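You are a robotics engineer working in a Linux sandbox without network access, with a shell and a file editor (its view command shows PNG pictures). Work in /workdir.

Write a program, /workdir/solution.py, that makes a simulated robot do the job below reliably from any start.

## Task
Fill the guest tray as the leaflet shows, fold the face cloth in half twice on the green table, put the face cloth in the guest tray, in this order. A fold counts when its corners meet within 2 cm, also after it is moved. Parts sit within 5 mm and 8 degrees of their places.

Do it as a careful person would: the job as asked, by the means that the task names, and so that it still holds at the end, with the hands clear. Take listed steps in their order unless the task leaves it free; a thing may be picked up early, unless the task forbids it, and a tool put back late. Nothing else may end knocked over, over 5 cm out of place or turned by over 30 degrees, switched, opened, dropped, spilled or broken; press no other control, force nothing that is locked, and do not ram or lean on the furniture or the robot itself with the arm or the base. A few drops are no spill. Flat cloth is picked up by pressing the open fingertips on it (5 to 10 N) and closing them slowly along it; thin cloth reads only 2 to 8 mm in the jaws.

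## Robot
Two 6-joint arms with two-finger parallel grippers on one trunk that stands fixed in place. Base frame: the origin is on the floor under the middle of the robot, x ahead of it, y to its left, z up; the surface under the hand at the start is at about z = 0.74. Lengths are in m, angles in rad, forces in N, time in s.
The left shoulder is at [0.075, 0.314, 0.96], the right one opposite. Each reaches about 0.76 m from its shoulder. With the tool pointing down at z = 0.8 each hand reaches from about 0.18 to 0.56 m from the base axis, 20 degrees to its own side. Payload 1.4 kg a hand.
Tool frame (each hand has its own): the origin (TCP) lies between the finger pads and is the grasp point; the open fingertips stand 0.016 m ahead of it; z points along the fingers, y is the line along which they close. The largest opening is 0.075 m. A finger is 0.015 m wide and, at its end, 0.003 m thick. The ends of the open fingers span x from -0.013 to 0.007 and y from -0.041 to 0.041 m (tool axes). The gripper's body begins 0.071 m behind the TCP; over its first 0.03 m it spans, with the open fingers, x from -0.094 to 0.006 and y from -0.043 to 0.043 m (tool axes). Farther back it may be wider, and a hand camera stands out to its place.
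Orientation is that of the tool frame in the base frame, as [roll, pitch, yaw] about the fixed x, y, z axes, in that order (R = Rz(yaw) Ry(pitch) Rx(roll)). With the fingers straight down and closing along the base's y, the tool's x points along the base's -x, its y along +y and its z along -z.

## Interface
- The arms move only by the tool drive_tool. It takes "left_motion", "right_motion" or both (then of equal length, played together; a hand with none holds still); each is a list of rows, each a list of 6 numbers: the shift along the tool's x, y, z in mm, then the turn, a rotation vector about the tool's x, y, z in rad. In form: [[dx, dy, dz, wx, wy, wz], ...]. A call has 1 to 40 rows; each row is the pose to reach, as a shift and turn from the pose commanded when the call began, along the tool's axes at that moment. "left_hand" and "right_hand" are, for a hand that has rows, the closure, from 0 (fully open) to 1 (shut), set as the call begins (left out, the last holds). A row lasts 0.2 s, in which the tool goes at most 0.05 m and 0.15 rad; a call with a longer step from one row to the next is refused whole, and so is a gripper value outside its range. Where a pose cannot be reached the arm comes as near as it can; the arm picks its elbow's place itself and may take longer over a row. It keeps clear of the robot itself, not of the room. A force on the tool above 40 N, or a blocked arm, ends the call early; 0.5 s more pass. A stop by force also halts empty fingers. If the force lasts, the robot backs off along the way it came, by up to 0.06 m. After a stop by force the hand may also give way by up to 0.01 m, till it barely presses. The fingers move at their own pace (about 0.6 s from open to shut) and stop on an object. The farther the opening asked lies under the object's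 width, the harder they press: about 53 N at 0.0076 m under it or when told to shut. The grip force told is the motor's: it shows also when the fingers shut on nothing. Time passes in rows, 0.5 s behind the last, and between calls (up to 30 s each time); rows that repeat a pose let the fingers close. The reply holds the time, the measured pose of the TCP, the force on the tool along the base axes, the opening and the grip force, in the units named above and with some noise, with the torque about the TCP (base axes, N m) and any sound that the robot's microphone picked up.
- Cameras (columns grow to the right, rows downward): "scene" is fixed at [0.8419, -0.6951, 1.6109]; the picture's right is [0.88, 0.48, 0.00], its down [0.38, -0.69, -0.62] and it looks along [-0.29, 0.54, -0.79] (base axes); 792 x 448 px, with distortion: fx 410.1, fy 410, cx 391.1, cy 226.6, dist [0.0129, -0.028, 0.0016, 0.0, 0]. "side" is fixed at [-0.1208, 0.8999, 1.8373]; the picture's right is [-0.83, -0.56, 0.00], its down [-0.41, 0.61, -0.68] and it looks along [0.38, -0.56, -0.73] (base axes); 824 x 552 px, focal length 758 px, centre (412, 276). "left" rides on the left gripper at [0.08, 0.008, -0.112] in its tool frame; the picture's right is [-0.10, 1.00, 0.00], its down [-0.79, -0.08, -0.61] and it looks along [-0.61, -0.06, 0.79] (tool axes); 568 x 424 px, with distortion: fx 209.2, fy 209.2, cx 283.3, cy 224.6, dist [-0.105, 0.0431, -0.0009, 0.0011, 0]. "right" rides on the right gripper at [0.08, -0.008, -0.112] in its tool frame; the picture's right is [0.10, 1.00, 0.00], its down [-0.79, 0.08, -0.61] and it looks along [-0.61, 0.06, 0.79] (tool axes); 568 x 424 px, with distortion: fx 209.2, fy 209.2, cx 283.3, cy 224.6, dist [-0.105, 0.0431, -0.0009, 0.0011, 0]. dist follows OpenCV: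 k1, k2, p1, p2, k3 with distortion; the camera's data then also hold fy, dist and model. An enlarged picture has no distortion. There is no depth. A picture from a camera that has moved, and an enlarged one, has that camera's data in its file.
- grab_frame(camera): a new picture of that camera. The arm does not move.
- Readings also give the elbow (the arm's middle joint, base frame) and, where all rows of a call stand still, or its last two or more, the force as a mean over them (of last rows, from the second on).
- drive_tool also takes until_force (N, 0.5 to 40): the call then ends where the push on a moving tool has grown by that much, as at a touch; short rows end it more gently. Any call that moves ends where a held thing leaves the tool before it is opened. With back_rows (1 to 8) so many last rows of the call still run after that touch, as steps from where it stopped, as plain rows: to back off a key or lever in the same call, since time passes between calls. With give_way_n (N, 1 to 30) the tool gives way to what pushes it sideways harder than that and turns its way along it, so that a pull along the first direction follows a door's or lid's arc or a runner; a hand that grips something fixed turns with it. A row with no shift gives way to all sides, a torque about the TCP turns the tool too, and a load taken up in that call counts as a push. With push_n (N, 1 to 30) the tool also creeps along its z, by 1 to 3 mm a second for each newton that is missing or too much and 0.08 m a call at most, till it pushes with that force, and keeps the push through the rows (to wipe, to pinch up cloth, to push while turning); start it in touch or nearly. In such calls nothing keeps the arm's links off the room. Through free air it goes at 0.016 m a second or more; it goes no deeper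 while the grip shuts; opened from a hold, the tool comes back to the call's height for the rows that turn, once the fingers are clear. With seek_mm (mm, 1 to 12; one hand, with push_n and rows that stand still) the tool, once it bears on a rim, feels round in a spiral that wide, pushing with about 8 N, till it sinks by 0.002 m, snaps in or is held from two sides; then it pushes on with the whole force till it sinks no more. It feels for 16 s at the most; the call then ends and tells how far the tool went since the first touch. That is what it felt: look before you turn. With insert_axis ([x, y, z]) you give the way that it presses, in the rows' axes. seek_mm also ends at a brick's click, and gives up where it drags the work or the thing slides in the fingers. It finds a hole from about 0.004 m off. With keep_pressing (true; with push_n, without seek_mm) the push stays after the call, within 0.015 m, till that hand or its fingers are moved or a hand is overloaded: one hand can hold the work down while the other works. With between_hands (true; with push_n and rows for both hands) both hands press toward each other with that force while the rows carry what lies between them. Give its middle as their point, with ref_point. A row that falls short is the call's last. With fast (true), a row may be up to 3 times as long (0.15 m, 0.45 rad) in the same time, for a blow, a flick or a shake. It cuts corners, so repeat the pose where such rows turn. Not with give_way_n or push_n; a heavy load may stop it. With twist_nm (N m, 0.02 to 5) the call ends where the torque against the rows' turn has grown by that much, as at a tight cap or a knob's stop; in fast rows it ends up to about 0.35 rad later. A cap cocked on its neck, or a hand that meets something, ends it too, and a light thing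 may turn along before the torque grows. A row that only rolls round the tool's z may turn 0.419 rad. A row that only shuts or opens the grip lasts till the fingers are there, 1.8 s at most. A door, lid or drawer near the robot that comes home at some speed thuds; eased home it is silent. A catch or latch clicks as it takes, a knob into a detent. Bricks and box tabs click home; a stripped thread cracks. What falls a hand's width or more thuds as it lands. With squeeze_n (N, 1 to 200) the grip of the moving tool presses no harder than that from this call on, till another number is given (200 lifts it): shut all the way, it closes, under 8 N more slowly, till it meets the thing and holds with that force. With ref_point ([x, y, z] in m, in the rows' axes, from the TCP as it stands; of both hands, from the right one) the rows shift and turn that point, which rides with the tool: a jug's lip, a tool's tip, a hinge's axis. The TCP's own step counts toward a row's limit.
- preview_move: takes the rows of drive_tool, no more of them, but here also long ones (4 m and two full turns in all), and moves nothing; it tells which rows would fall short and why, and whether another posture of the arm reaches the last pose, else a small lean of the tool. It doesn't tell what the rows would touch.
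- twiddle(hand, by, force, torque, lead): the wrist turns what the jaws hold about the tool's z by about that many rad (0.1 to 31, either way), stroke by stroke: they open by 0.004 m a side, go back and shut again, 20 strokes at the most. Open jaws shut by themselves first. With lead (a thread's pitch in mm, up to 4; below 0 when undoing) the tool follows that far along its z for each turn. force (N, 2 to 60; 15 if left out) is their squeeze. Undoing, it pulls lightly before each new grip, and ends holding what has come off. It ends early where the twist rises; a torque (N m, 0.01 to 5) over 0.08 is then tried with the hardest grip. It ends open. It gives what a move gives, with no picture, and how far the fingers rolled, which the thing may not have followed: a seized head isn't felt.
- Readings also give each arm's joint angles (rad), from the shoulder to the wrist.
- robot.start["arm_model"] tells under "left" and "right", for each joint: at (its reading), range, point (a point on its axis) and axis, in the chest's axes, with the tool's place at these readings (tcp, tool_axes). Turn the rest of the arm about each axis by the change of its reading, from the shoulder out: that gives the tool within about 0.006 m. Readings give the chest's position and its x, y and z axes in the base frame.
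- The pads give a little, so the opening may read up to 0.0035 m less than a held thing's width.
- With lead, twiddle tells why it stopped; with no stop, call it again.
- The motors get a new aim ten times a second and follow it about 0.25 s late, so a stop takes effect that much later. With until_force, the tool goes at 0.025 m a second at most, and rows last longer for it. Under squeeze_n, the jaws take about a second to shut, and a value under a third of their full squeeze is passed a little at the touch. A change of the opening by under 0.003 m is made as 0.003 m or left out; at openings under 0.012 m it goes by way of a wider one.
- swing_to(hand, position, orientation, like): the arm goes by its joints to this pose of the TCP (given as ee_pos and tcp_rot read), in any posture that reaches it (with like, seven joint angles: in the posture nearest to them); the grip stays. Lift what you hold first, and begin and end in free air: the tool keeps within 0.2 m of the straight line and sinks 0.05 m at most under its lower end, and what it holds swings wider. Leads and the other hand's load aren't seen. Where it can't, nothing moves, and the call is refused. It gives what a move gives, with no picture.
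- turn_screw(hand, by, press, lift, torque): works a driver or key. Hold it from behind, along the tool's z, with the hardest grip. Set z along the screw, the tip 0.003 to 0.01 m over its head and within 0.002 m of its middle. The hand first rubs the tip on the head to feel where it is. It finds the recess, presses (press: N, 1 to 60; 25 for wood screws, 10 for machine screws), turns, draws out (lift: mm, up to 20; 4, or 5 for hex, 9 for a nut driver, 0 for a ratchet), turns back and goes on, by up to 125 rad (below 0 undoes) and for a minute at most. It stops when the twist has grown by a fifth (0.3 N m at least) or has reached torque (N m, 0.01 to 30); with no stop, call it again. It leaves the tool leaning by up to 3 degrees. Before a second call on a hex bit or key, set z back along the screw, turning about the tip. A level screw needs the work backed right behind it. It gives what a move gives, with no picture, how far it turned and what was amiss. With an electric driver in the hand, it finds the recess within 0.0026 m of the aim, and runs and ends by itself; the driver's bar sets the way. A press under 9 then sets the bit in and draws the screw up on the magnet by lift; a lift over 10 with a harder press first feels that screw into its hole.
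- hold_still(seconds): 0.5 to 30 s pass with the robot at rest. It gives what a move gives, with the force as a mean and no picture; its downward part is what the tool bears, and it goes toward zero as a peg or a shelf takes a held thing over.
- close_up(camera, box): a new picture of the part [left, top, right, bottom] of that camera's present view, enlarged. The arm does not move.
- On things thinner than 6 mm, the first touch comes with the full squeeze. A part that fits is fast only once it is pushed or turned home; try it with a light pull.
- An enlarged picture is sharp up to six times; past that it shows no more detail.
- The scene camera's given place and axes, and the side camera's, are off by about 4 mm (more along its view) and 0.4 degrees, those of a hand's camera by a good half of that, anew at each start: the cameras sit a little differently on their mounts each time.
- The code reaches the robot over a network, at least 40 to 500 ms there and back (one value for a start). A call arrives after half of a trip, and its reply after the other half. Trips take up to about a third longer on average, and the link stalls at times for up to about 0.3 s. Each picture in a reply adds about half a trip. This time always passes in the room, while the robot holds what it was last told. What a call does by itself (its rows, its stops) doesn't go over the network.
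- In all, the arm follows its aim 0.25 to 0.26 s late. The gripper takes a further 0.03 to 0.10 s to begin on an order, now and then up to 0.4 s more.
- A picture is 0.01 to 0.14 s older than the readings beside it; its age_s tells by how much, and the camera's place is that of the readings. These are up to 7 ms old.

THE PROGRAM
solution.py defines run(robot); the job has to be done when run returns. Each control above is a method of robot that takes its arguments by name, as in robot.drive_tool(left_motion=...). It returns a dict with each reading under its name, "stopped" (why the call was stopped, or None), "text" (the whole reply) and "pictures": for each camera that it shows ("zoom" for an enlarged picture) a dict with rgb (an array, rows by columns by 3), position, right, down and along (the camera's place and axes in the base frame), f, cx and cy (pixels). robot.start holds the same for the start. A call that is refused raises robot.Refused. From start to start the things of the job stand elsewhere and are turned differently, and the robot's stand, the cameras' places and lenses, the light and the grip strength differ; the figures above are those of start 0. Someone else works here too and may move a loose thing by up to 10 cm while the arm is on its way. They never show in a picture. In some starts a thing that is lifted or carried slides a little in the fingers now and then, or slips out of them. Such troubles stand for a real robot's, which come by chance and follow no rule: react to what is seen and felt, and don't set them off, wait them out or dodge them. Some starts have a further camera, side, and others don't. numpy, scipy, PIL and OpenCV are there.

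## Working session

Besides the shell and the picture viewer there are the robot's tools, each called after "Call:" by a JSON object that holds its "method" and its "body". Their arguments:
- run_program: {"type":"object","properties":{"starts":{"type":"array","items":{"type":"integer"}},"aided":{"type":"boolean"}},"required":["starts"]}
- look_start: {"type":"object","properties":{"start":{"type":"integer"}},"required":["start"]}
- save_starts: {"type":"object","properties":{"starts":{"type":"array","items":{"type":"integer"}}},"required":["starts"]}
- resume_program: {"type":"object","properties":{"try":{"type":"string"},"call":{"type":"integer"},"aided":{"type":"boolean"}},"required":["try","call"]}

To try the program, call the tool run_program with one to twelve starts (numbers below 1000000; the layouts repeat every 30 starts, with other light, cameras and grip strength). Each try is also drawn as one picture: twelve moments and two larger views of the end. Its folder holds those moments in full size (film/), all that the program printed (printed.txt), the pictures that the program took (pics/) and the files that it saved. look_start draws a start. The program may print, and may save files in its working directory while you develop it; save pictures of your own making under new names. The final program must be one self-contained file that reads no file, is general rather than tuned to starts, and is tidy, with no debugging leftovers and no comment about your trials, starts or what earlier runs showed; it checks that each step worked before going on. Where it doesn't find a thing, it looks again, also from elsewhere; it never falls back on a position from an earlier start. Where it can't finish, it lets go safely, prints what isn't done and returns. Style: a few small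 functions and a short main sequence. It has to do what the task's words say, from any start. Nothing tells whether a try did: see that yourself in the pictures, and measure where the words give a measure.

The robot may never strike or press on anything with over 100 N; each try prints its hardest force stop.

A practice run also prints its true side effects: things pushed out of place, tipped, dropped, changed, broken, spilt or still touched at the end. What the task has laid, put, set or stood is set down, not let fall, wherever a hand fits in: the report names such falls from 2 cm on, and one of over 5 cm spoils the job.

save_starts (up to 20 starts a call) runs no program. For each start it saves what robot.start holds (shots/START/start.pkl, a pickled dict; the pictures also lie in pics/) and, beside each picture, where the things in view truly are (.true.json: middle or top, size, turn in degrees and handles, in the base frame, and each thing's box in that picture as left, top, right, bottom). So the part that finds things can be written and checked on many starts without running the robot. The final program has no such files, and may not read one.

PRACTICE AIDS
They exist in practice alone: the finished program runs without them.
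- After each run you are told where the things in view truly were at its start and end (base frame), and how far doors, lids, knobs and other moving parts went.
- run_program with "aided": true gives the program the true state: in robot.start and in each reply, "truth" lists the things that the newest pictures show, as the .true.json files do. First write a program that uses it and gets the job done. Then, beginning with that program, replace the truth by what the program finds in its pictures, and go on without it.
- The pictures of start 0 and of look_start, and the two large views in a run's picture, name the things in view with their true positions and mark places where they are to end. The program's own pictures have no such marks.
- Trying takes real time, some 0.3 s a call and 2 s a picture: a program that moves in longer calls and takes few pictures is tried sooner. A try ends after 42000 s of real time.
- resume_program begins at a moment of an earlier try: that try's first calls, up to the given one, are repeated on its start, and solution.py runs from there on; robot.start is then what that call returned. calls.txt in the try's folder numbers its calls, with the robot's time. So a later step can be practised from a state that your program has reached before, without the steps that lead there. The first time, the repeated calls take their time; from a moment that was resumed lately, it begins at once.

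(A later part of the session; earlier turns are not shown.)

View /workdir/v/s.png

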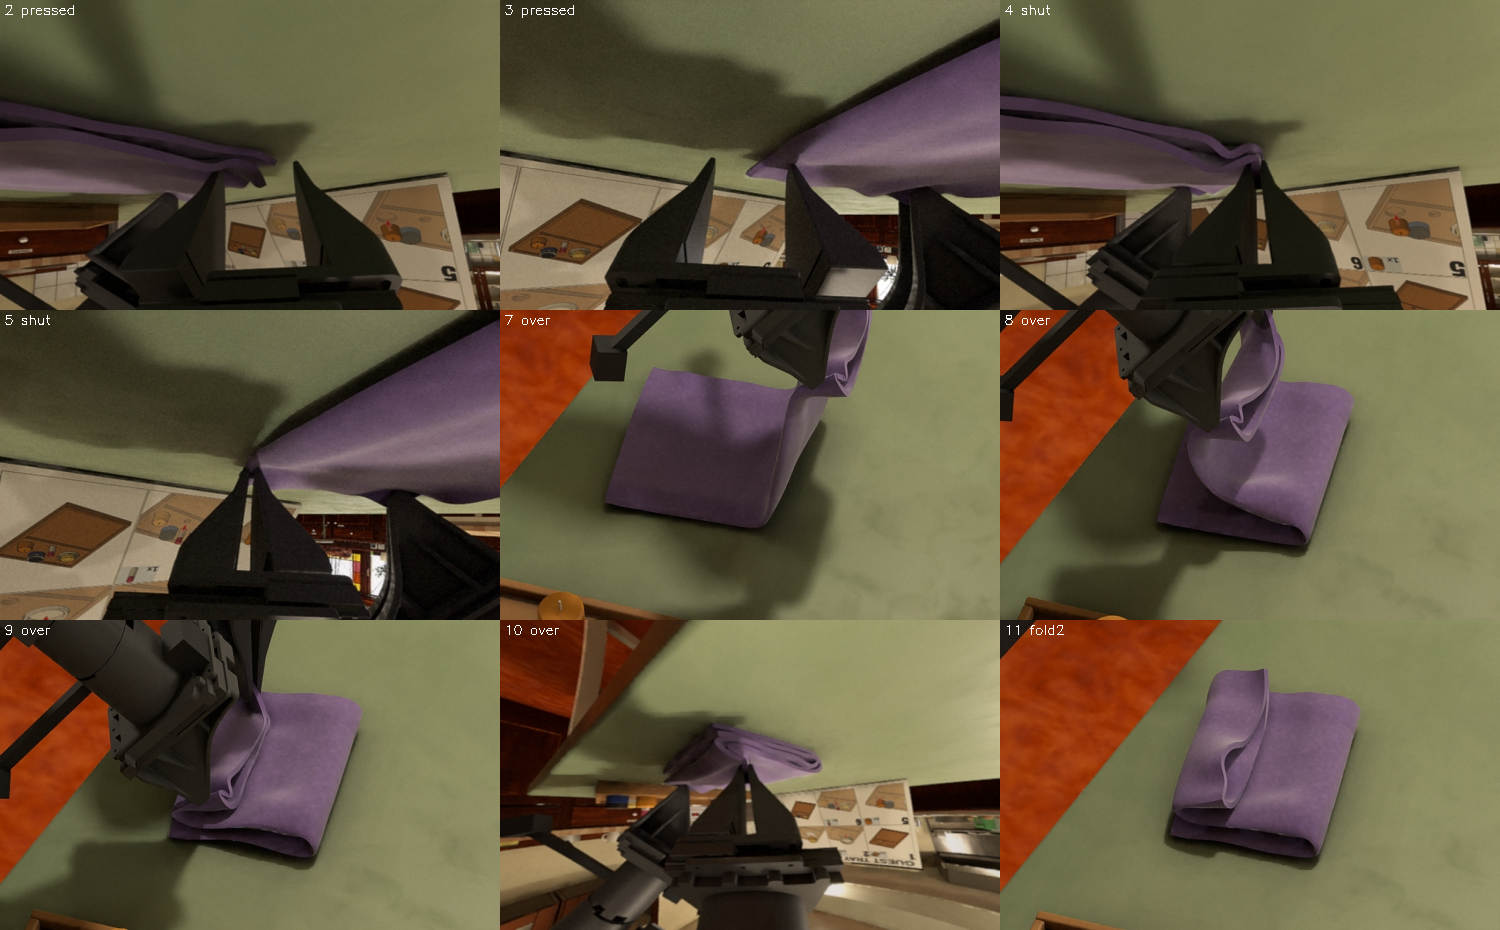

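```bash
cd /workdir && ls src exp runs | head -150 && wc -l src/*.py exp/cl.py
```

```text
exp:
base.py
c1.py
c10.py
c2.py
c3.py
c4.py
c5.py
c6.py
c7.py
c8.py
c9.py
cal1.py
cal2.py
cal3.py
cl.py
e1.py
e2.py
e3.py
e4.py
e5.py

runs:
003_start0
003_start1
003_start18
004_start0
005_start0
005_start1
005_start2
006_start0
006_start2
007_start22
007_start27
007_start6
008_start36
009_start0
009_start11
009_start14
009_start18
009_start20
009_start3
009_start4
009_start9
010_start0
010_start11
010_start3
011_start0
011_start1
011_start11
011_start2
011_start20
011_start3
011_start4
011_start5
011_start6
011_start7
011_start8
011_start9
012_start0
013_start0
014_start0
015_start0
016_start0
017_start0
018_start0
019_start0
020_start0
021_start0
022_start0
023_start0

src:
ORDER
cam.py
devhead.py
edge0.py
fit.py
kin.py
outline.py
parts.py
rig.py
scene.py
stow.py
survey.py
things.py
   53 src/cam.py
   70 src/devhead.py
   63 src/edge0.py
  143 src/fit.py
   80 src/kin.py
   36 src/outline.py
  130 src/parts.py
  343 src/rig.py
  179 src/scene.py
  301 src/stow.py
   58 src/survey.py
  134 src/things.py
  101 exp/cl.py
 1691 total
```

```bash
cd /workdir && cat src/kin.py src/cam.py src/rig.py
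```

```text
import itertools

import cv2
import numpy as np
from scipy import ndimage, optimize
from scipy.spatial import cKDTree
from scipy.spatial.transform import Rotation, Slerp

# ---------------------------------------------------------------- kinematics

TABLE_Z = 0.74
SIDES = {"left": 1, "right": -1}
BASE_X, BASE_Y, SHOULDER_Z, SHOULDER_OUT = 0.06, 0.3, 0.96, 0.02
UPPER_ARM, FOREARM, FOREARM_BEND, WRIST = 0.264, np.hypot(0.245, 0.06), np.arctan2(0.06, 0.245), 0.074
WRIST_TO_TCP = np.array([0.044, 0.0, 0.1663])
TOOL_AT_REST = np.array([[0.0, 0, 1], [0, 1, 0], [-1, 0, 0]])
UP = np.array([0.0, 0.0, 1.0])


def turn(axis, angle):
    """Rotation matrix about the x (0), y (1) or z (2) axis."""
    i, j = (axis + 1) % 3, (axis + 2) % 3
    m = np.eye(3)
    m[i, i] = m[j, j] = np.cos(angle)
    m[j, i] = np.sin(angle)
    m[i, j] = -m[j, i]
    return m


def unit(v):
    v = np.asarray(v, float)
    return v / np.maximum(np.linalg.norm(v, axis=-1, keepdims=True), 1e-12)


def wrap(angle):
    return (angle + np.pi) % (2 * np.pi) - np.pi


def hand_axes(heading, lean=0.0, roll=0.0):
    """Tool axes: fingers down, leant towards the heading, then rolled about themselves."""
    return turn(2, heading) @ turn(1, np.pi - lean) @ turn(2, -roll)


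def forward(side, q):
    """TCP position and tool axes for six joint angles."""
    s = SIDES[side]
    a1, a2, a3 = q[1], q[1] + q[2] - FOREARM_BEND, q[1] + q[2] + q[3]
    out = SHOULDER_OUT + UPPER_ARM * np.sin(a1) + FOREARM * np.sin(a2) + WRIST * np.sin(a3)
    high = SHOULDER_Z + UPPER_ARM * np.cos(a1) + FOREARM * np.cos(a2) + WRIST * np.cos(a3)
    swivel = turn(2, -s * q[0])
    axes = swivel @ turn(1, a3 - np.pi / 2) @ turn(2, s * (q[4] - np.pi / 2)) @ turn(0, -s * q[5]) @ TOOL_AT_REST
    return np.array([BASE_X, s * BASE_Y, high]) + out * swivel[:, 0] + axes @ WRIST_TO_TCP, axes


def inverse(side, position, axes):
    """Six joint angles for a TCP pose, or None beyond the arm's length."""
    s = SIDES[side]
    w = position - axes @ WRIST_TO_TCP - [BASE_X, s * BASE_Y, SHOULDER_Z]
    swivel = np.arctan2(w[1], w[0])
    m = turn(2, -swivel) @ axes @ TOOL_AT_REST.T
    a3 = np.arctan2(-m[2, 0], m[0, 0]) + np.pi / 2
    out, high = np.hypot(w[0], w[1]) - SHOULDER_OUT - WRIST * np.sin(a3), w[2] - WRIST * np.cos(a3)
    cos_bend = (out ** 2 + high ** 2 - UPPER_ARM ** 2 - FOREARM ** 2) / (2 * UPPER_ARM * FOREARM)
    if abs(cos_bend) > 1:
        return None
    bend = np.arccos(cos_bend)
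    a1 = np.arctan2(out, high) - np.arctan2(FOREARM * np.sin(bend), UPPER_ARM + FOREARM * np.cos(bend))
    return np.array([-s * swivel, a1, bend + FOREARM_BEND, wrap(a3 - a1 - bend - FOREARM_BEND),
                     np.pi / 2 + s * np.arcsin(np.clip(m[1, 0], -1, 1)), -s * np.arctan2(-m[1, 2], m[1, 1])])


def jacobian(side, q):
    """Shift and turn of the TCP, in base axes, per radian of each joint."""
    p, axes = forward(side, q)
    columns = []
    for step in np.eye(6) * 1e-5:
        p2, axes2 = forward(side, q + step)
        d = axes2 @ axes.T
        columns.append(np.r_[p2 - p, d[2, 1], d[0, 2], d[1, 0]] / 1e-5)
    return np.array(columns).T


# ------------------------------------------------------------------ pictures

class View:
    """One picture with its camera's pose (axes: right, down, along as columns)."""

    def __init__(self, picture):
        self.rgb = picture["rgb"]
        self.size = np.array(self.rgb.shape[1::-1])
        self.position = np.array(picture["position"], float)
        self.axes = Rotation.from_matrix(np.array([picture[k] for k in ("right", "down", "along")]).T).as_matrix()
        self.focal = np.array([picture["f"], picture.get("fy", picture["f"])])
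        self.centre = np.array([picture["cx"], picture["cy"]]) - 0.5
        self.dist = np.array(picture.get("dist", np.zeros(5)), float)

    def project(self, points, pose=None):
        """Pixels of points; those behind or far beside the camera land far outside the picture."""
        position, axes = pose or (self.position, self.axes)
        c = (np.asarray(points, float) - position) @ axes
        depth = np.maximum(c[..., 2], 1e-4)
        x, y = c[..., 0] / depth, c[..., 1] / depth
        k1, k2, p1, p2, k3 = self.dist
        r2 = np.minimum(x * x + y * y, 4.0)
        gain = 1 + r2 * (k1 + r2 * (k2 + r2 * k3))
        xc, yc = np.clip(x, -2, 2), np.clip(y, -2, 2)
        return np.stack([x * gain + 2 * p1 * xc * yc + p2 * (r2 + 2 * xc * xc),
                         y * gain + 2 * p2 * xc * yc + p1 * (r2 + 2 * yc * yc)], -1) * self.focal + self.centre

    def rays(self, pixels):
        flat = ((np.asarray(pixels, float) - self.centre) / self.focal).reshape(-1, 1, 2)
        flat = cv2.undistortPointsIter(flat, np.eye(3), self.dist, None, None, (cv2.TERM_CRITERIA_COUNT, 30, 0))
        return unit(np.c_[flat[:, 0], np.ones(len(flat))] @ self.axes.T).reshape(*np.shape(pixels)[:-1], 3)

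    def on_level(self, pixels, z):
        """Where the rays of the pixels meet the level z."""
        rays = self.rays(pixels)
        return self.position + rays * ((z - self.position[2]) / np.minimum(rays[..., 2:], -1e-3))

    def inside(self, pixels, margin=0):
        return np.all((pixels >= margin) & (pixels <= self.size - 1 - margin), -1)

    def scale(self, points):
        """Pixels per metre at the points."""
        return self.focal[0] / np.maximum((points - self.position) @ self.axes[:, 2], 0.01)


def sample(image, pixels):
    """Bilinear values of an image at pixels of any shape."""
    flat = np.clip(pixels.reshape(-1, 2), -1e4, 1e4).astype(np.float32)
    grid = np.resize(flat, (-(-max(len(flat), 1) // 512), 512, 2))
    values = cv2.remap(image, grid, None, cv2.INTER_LINEAR, borderMode=cv2.BORDER_REPLICATE)
    return values.reshape(-1, *image.shape[2:])[:len(flat)].reshape(*pixels.shape[:-1], *image.shape[2:])


# ----------------------------------------------------------------- the robot

OPENING = 0.075
TIP = 0.016
BACKLASH = np.array([2.5, 0.5, 0.3, 0.5, 2.0, 1.2]) / 1000


class Trouble(Exception):
    """A step did not work."""


class Unknown:
    """Numbers that are fitted to pictures, with a Gaussian prior."""

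    def __init__(self, value, spread):
        self.value = np.array(value, float)
        self.prior = self.value.copy()
        self.spread = np.broadcast_to(spread, self.value.shape)


def spin(vector):
    return cv2.Rodrigues(np.array(vector, float))[0]


def ring(radius, count=48):
    angles = np.arange(count) * 2 * np.pi / count
    return radius * np.c_[np.cos(angles), np.sin(angles)]


def block(low, high, step=0.015):
    """Points that fill a box."""
    spans = [np.linspace(a, b, int(np.ceil(abs(b - a) / step)) + 1) for a, b in zip(low, high)]
    return np.stack(np.meshgrid(*spans, indexing="ij"), -1).reshape(-1, len(spans))


def rod(a, b, radius):
    """Points on a cylinder from a to b."""
    across = np.linalg.svd(np.subtract(b, a)[None])[2][1:]
    return (np.linspace(a, b, 5)[:, None] + ring(radius, 8) @ across).reshape(-1, 3)


def plate(*sections):
    """Points on a finger from its sections (z, least x, inner y, outer y)."""
    cuts = np.concatenate([np.linspace(a, b, 4) for a, b in zip(sections, sections[1:])])
    return np.concatenate([block((x, inner, z), (0.006, outer, z)) for z, x, inner, outer in cuts])


FINGER = [plate((TIP, -0.005, 0, 0.003), (-0.012, -0.031, 0.001, 0.007)),
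          plate((-0.012, -0.031, 0.001, 0.007), (-0.037, -0.054, 0.002, 0.016)),
          plate((-0.037, -0.054, 0.002, 0.016), (-0.053, -0.096, 0.004, 0.022), (-0.085, -0.096, 0.005, 0.029))]
HAND = [block((-0.096, -0.046, -0.102), (0.006, 0.046, -0.066), 0.025),
        rod((-0.044, 0, -0.1), (-0.044, 0, -0.17), 0.032),
        block((-0.02, -0.014, -0.13), (0.08, 0.014, -0.118), 0.03),
        block((-0.012, -0.018, -0.012), (0.012, 0.018, 0.012)) @ turn(1, 0.66) + [0.0875, 0, -0.123]]


def hand_solids(position, axes, gap):
    """The fingers, the gripper's body and, last, its camera, as convex clouds of points."""
    fingers = [(piece + [0, gap / 2, 0]) * [1, s, 1] for piece in FINGER for s in (1, -1)]
    return [points @ axes.T + position for points in fingers + HAND]


class Arm:
    """An arm's readings, its command, and the calibration that gives its true pose."""

    def __init__(self, side, start):
        self.side = side
        self.base = np.array([BASE_X, SIDES[side] * BASE_Y, SHOULDER_Z])
        self.limits = np.delete(start["arm_model"][side]["range"], 2, 0) + [0.03, -0.03]
        self.limits[2, 0] = FOREARM_BEND + 0.12
        self.offsets = Unknown([0, 0.012, 0, 0, 0, 0], [0.015, 0.015, 0.015, 0.07, 0.03, 0.05])
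        self.stand = Unknown([0, 0, 0, 0, -0.015], [0.015, 0.005, 0.005, 0.01, 0.01])
        self.mount = Unknown(np.zeros(6), [0.003] * 3 + [0.004] * 3)
        self.way, self.trim = np.ones(6), np.zeros(6)
        self.read(start)
        self.goal = self.q.copy()
        self.sent = self.parked = self.bulk = self.load = self.hold = None

    def read(self, reply):
        self.reading = np.delete(reply[self.side + "_joint angles"], 2)
        self.q = self.reading - BACKLASH * self.way
        self.gap = reply[self.side + "_finger_gap"]

    def bend(self, q):
        """How far the joints truly are from their readings."""
        pitch = q[1] + q[2] + q[3]
        return self.offsets.value + [0, 0, 0, 0.012 * np.sin(pitch), 0.0075 * (q[4] - np.pi / 2) * np.cos(pitch), 0]

    def pose(self, q=None):
        """True TCP position and tool axes."""
        q = self.q if q is None else q
        position, axes = forward(self.side, q + self.bend(q))
        tilt = spin([*self.stand.value[3:], 0])
        return tilt @ (position - self.base) + self.base + self.stand.value[:3], tilt @ axes

    def aim(self):
        return self.pose(self.goal)

    def solve(self, position, axes, margin=0.0):
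        """Joint readings that put the tool truly at the pose, or None."""
        tilt = spin([*self.stand.value[3:], 0])
        q = inverse(self.side, (position - self.base - self.stand.value[:3]) @ tilt + self.base, tilt.T @ axes)
        if q is not None:
            q = q - self.bend(q - self.bend(q))
            if np.all(q > self.limits[:, 0] + margin) and np.all(q < self.limits[:, 1] - margin):
                return q
        return None

    def bearing(self, point):
        return np.arctan2(point[1] - self.base[1], point[0] - self.base[0])

    def distance(self, point):
        return np.hypot(point[1] - self.base[1], point[0] - self.base[0])

    def solids(self, q=None, gap=None):
        """The links and the hand as convex clouds of points."""
        q = self.q if q is None else q
        out = turn(2, -SIDES[self.side] * q[0])[:, 0]
        pitches = np.cumsum(q[1:4]) - [0, FOREARM_BEND, 0]
        links = np.outer(np.sin(pitches), out) + np.outer(np.cos(pitches), UP)
        shoulder = self.base + SHOULDER_OUT * out
        elbow, wrist, knuckle = shoulder + np.cumsum(links * [[UPPER_ARM], [FOREARM], [WRIST]], 0)
        over, ahead = (np.sin(a) * UP - np.cos(a) * out for a in pitches[1:])
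        return [rod(shoulder - 0.05 * links[0], elbow + 0.05 * links[0], 0.05),
                rod(elbow + 0.03 * over - 0.04 * links[1], wrist + 0.035 * links[1], 0.055),
                rod(knuckle - 0.04 * ahead, knuckle + 0.1 * ahead, 0.043),
                *hand_solids(*self.pose(q), self.gap if gap is None else gap)]

    def lead(self):
        """What the command must be ahead of the goal for the joints to overcome their friction."""
        reach = self.distance(forward(self.side, self.goal)[0])
        up = np.array([5.5, 7 + 32 * reach, 15, 14.5, 13.5, 13]) / 1000
        down = np.array([5.5, max(75 * reach - 4.5, 12), 21, 15.5, 14, 13]) / 1000
        return np.where(self.way > 0, up, -down) + self.way * BACKLASH + self.trim

    def command(self, goal):
        """Take the next goal; the joint command that brings the arm there."""
        step = goal - self.goal
        back = step * self.way < -0.0005
        self.way[back] *= -1
        self.trim[back] = 0
        self.goal = goal.copy()
        return goal + self.lead()

    def nudge(self, step):
        """Aim the resting joints a small step on, with the lead that they were found to need."""
        back, on = step * self.way < 0, step * self.way > 0
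        self.trim += self.goal - self.q
        self.trim[on] = (np.maximum(self.trim * self.way, -0.003) * self.way)[on]
        self.way[back] *= -1
        self.trim[back] = -0.002 * self.way[back]
        self.goal = self.q + step


class Rig:
    """Moves the arms along joint paths, and takes pictures."""

    def __init__(self, robot):
        self.robot = robot
        self.arms = self.left, self.right = [Arm(side, robot.start) for side in SIDES]
        self.scene_error = Unknown(np.zeros(6), [0.004, 0.004, 0.008] + [0.007] * 3)
        self.tints, self.screen = {}, None
        self.lenses = {camera: View(robot.start["pictures"][camera]) for camera in ("scene", *SIDES)}
        for arm in self.arms:
            position, axes = forward(arm.side, np.delete(robot.start["arm_model"][arm.side]["at"], 2))
            lens = self.lenses[arm.side]
            arm.eye = (lens.position - position) @ axes, axes.T @ lens.axes
            self.take_over(arm)

    def read(self, reply):
        for arm in self.arms:
            arm.read(reply)
        return reply

    def take_over(self, arm):
        """Command the pose where the arm is, so that the commanded pose is known."""
        arm.sent = forward(arm.side, arm.reading)
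        try:
            self.read(self.robot.swing_to(hand=arm.side, position=arm.sent[0].tolist(),
                                          orientation=Rotation.from_matrix(arm.sent[1]).as_euler("xyz").tolist(),
                                          like=np.insert(arm.reading, 2, 0).tolist()))
        except self.robot.Refused as why:
            log("take_over refused", why)
        arm.goal, arm.trim = arm.q.copy(), np.zeros(6)

    def play(self, paths, gaps=None, squeeze=None):
        """Run equally long joint paths, and set the finger gaps as they begin."""
        poses = {arm: [arm.sent] + [forward(arm.side, arm.command(q)) for q in path] for arm, path in paths.items()}
        poses = spaced(poses, 0.048, 0.145)
        for first in range(0, len(next(iter(poses.values()))), 40):
            call = {arm.side + "_hand": float(np.clip(1 - gap / OPENING, 0, 1)) for arm, gap in (gaps or {}).items()}
            call.update({"squeeze_n": squeeze} if squeeze else {})
            for arm in paths:
                origin, axes = arm.sent
                batch = poses[arm][first:first + 40]
                call[arm.side + "_motion"] = [
                    np.r_[(p - origin) @ axes * 1000, Rotation.from_matrix(axes.T @ r).as_rotvec()].tolist()
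                    for p, r in batch]
                arm.sent = batch[-1]
            reply = self.read(self.robot.drive_tool(**call))
            if reply["stopped"] or "short" in reply["text"]:
                log("STOPPED", reply["stopped"], [t for t in reply["text"].split("\n") if "short" in t])
                for arm in paths:
                    self.take_over(arm)
                raise Trouble("the move was cut short")

    def follow(self, waypoints, speed=0.15, **grip):
        """Move tools in straight lines through equally many true poses."""
        poses = spaced({arm: [arm.aim(), *way] for arm, way in waypoints.items()}, speed / 5, min(speed, 0.11))
        paths = {arm: [arm.solve(*pose) for pose in way] for arm, way in poses.items()}
        if any(q is None for path in paths.values() for q in path):
            raise Trouble("a pose is out of reach")
        self.play(paths, **grip)

    def swing(self, goals, **grip):
        """Move arms evenly by their joints."""
        count = 1 + int(max(np.abs(q - arm.goal).max() for arm, q in goals.items()) / 0.1)
        self.play({arm: np.linspace(arm.goal, q, count + 1)[1:] for arm, q in goals.items()}, **grip)

    def grip(self, gaps, squeeze=None, rows=3):
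        self.play({arm: [arm.goal] * rows for arm in gaps}, gaps, squeeze)

    def rest(self, seconds=0.5):
        self.read(self.robot.hold_still(seconds=seconds))

    def settle(self, arm, position, within, joints=range(5), weights=(1, 1, 1), rounds=3):
        """Work off what friction has left between the TCP and a position, with as few joints as will do."""
        for _ in range(rounds):
            miss = (position - arm.pose()[0]) * weights
            log("miss", miss * 1000)
            if np.linalg.norm(miss) < within:
                break
            levers = jacobian(arm.side, arm.q)[:3] * np.c_[list(weights)]
            options = []
            for chosen in map(list, itertools.chain(*[itertools.combinations(joints, count) for count in (1, 2, 3)])):
                step = np.zeros(6)
                step[chosen] = np.clip(np.linalg.lstsq(levers[:, chosen], miss, rcond=0.05)[0], -0.04, 0.04)
                cost = np.sum((miss - levers @ step) ** 2) + np.sum((0.002 * levers[:, chosen]) ** 2) + 0.03 ** 2 * step @ step
                options.append((cost, step))
            step = min(options, key=lambda option: option[0])[1]
            before, way = arm.q.copy(), arm.way.copy()
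            arm.nudge(step)
            self.play({arm: [arm.goal] * 3})
            log("nudge", (step * 1000).round(1), ((arm.q - before) * 1000).round(1), way * arm.way, (arm.trim * arm.way * 1000).round(1))

    def clearance(self, arm, points):
        """Distance from points of one arm to the trunk, its own base and the other arm, parked."""
        other = self.left if arm is self.right else self.right
        return np.minimum.reduce([box_distance(points, *TRUNK[0][[0, -1]]) - 0.012,
                                  box_distance(points - arm.base, (0, 0, -0.1), (0, 0, 0)) - 0.085,
                                  other.bulk.query(points, distance_upper_bound=0.07)[0] - 0.025])

    def look(self, arm=None, around=None):
        """A picture from a hand's camera or the scene camera, enlarged to show the given points."""
        camera = arm.side if arm else "scene"
        lens = self.lenses[camera]
        box = None
        if around is not None:
            pixels = lens.project(around, eye_pose(arm, arm.q) if arm else None)
            middle, half = (pixels.max(0) + pixels.min(0)) / 2, np.ptp(pixels, axis=0) / 2
            half = lens.size * max(*(half / lens.size), 1 / 12)
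            if half[0] < 0.45 * lens.size[0]:
                middle = np.clip(middle, half, lens.size - half)
                box = np.r_[middle - half, middle + half].round().astype(int).tolist()
        if box:
            picture = self.robot.close_up(camera=camera, box=box)["pictures"]["zoom"]
        else:
            picture = self.robot.grab_frame(camera=camera)["pictures"][camera]
        return Shot(picture, self, arm)


def spaced(poses, step, angle):
    """Poses after the first, with more in between, so that no tool goes farther than step or turns more than angle."""
    result = {arm: [] for arm in poses}
    for i in range(len(next(iter(poses.values()))) - 1):
        legs = {arm: (way[i + 1][0] - way[i][0], Rotation.from_matrix(way[i + 1][1] @ way[i][1].T).as_rotvec())
                for arm, way in poses.items()}
        count = 1 + int(max(max(np.linalg.norm(d) / step, np.linalg.norm(w) / angle) for d, w in legs.values()))
        for arm, (d, w) in legs.items():
            position, axes = poses[arm][i]
            result[arm] += [(position + d * t, spin(w * t) @ axes) for t in np.arange(1, count + 1) / count]
    return result


def nudged(position, axes, error):
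    return position + axes @ error[:3], axes @ spin(error[3:])


def eye_pose(arm, q):
    position, axes = arm.pose(q)
    return nudged(position + axes @ arm.eye[0], axes @ arm.eye[1], arm.mount.value)


TRUNK = [block((-0.08, -0.42, 0.81), (0.13, 0.42, 0.88), 0.08), rod((0, 0, 0.88), (0, 0, 1.7), 0.04)]


class Shot(View):
    """A picture whose camera pose follows the calibration, with what the robot hides marked."""

    def __init__(self, picture, rig, arm):
        super().__init__(picture)
        self.arm, self.q = arm, arm.q.copy() if arm else None
        self.given, self.screen = (self.position, self.axes), rig.screen
        self.error = Unknown(np.zeros(6), [0.0007] * 3 + [0.0025] * 3) if arm else rig.scene_error
        self.unknowns = [self.error] + ([arm.offsets, arm.stand, arm.mount] if arm else [])
        self.position, self.axes = self.pose()
        self.smooth = cv2.GaussianBlur(self.rgb.astype(np.float32), (0, 0), 0.8)
        self.hidden = np.zeros(self.rgb.shape[:2], np.uint8)
        for solid in TRUNK + [s for other in rig.arms for s in (other.solids()[3:-2] if other is arm else other.solids())]:
            self.hide(solid)
        self.tint = rig.tints[arm] = table_tint(self, rig.tints.get(arm))
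        keep(self)

    def pose(self):
        return nudged(*(eye_pose(self.arm, self.q) if self.arm else self.given), self.error.value)

    def hide(self, solid, margin=0.001):
        solid = solid[(solid - self.position) @ self.axes[:, 2] > 0.02]
        if len(solid) > 2:
            hull = cv2.convexHull(np.clip(self.project(solid), -2e4, 2e4).astype(np.int32))
            cv2.fillConvexPoly(self.hidden, hull, 255)
            cv2.polylines(self.hidden, [hull], True, 255, int(3 + 2 * margin * self.scale(solid).mean()))

    def open(self, pixels):
        """Which pixels lie in the picture and are not hidden."""
        return self.inside(pixels, 2) & (sample(self.hidden, pixels) == 0)

    def sees(self, points):
        """Which points are hidden neither by the robot nor by the leaflet."""
        ways = self.position - points
        ways = ways * np.minimum(1, 0.27 / np.maximum(ways[..., 2:], 1e-3))
        blocked = [self.screen.clearance(points + share * ways) < 0.01 for share in np.linspace(0.05, 1, 12)]
        return self.open(self.project(points)) & ~np.any(blocked, 0)

    def colours(self, pixels=None):
        """Colours relative to the table's."""
        return chroma(self.smooth if pixels is None else sample(self.smooth, pixels)) - self.tint

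    def painted(self, paint):
        """How well each pixel suits a colour."""
        return paint(self.colours()).astype(np.float32)
```

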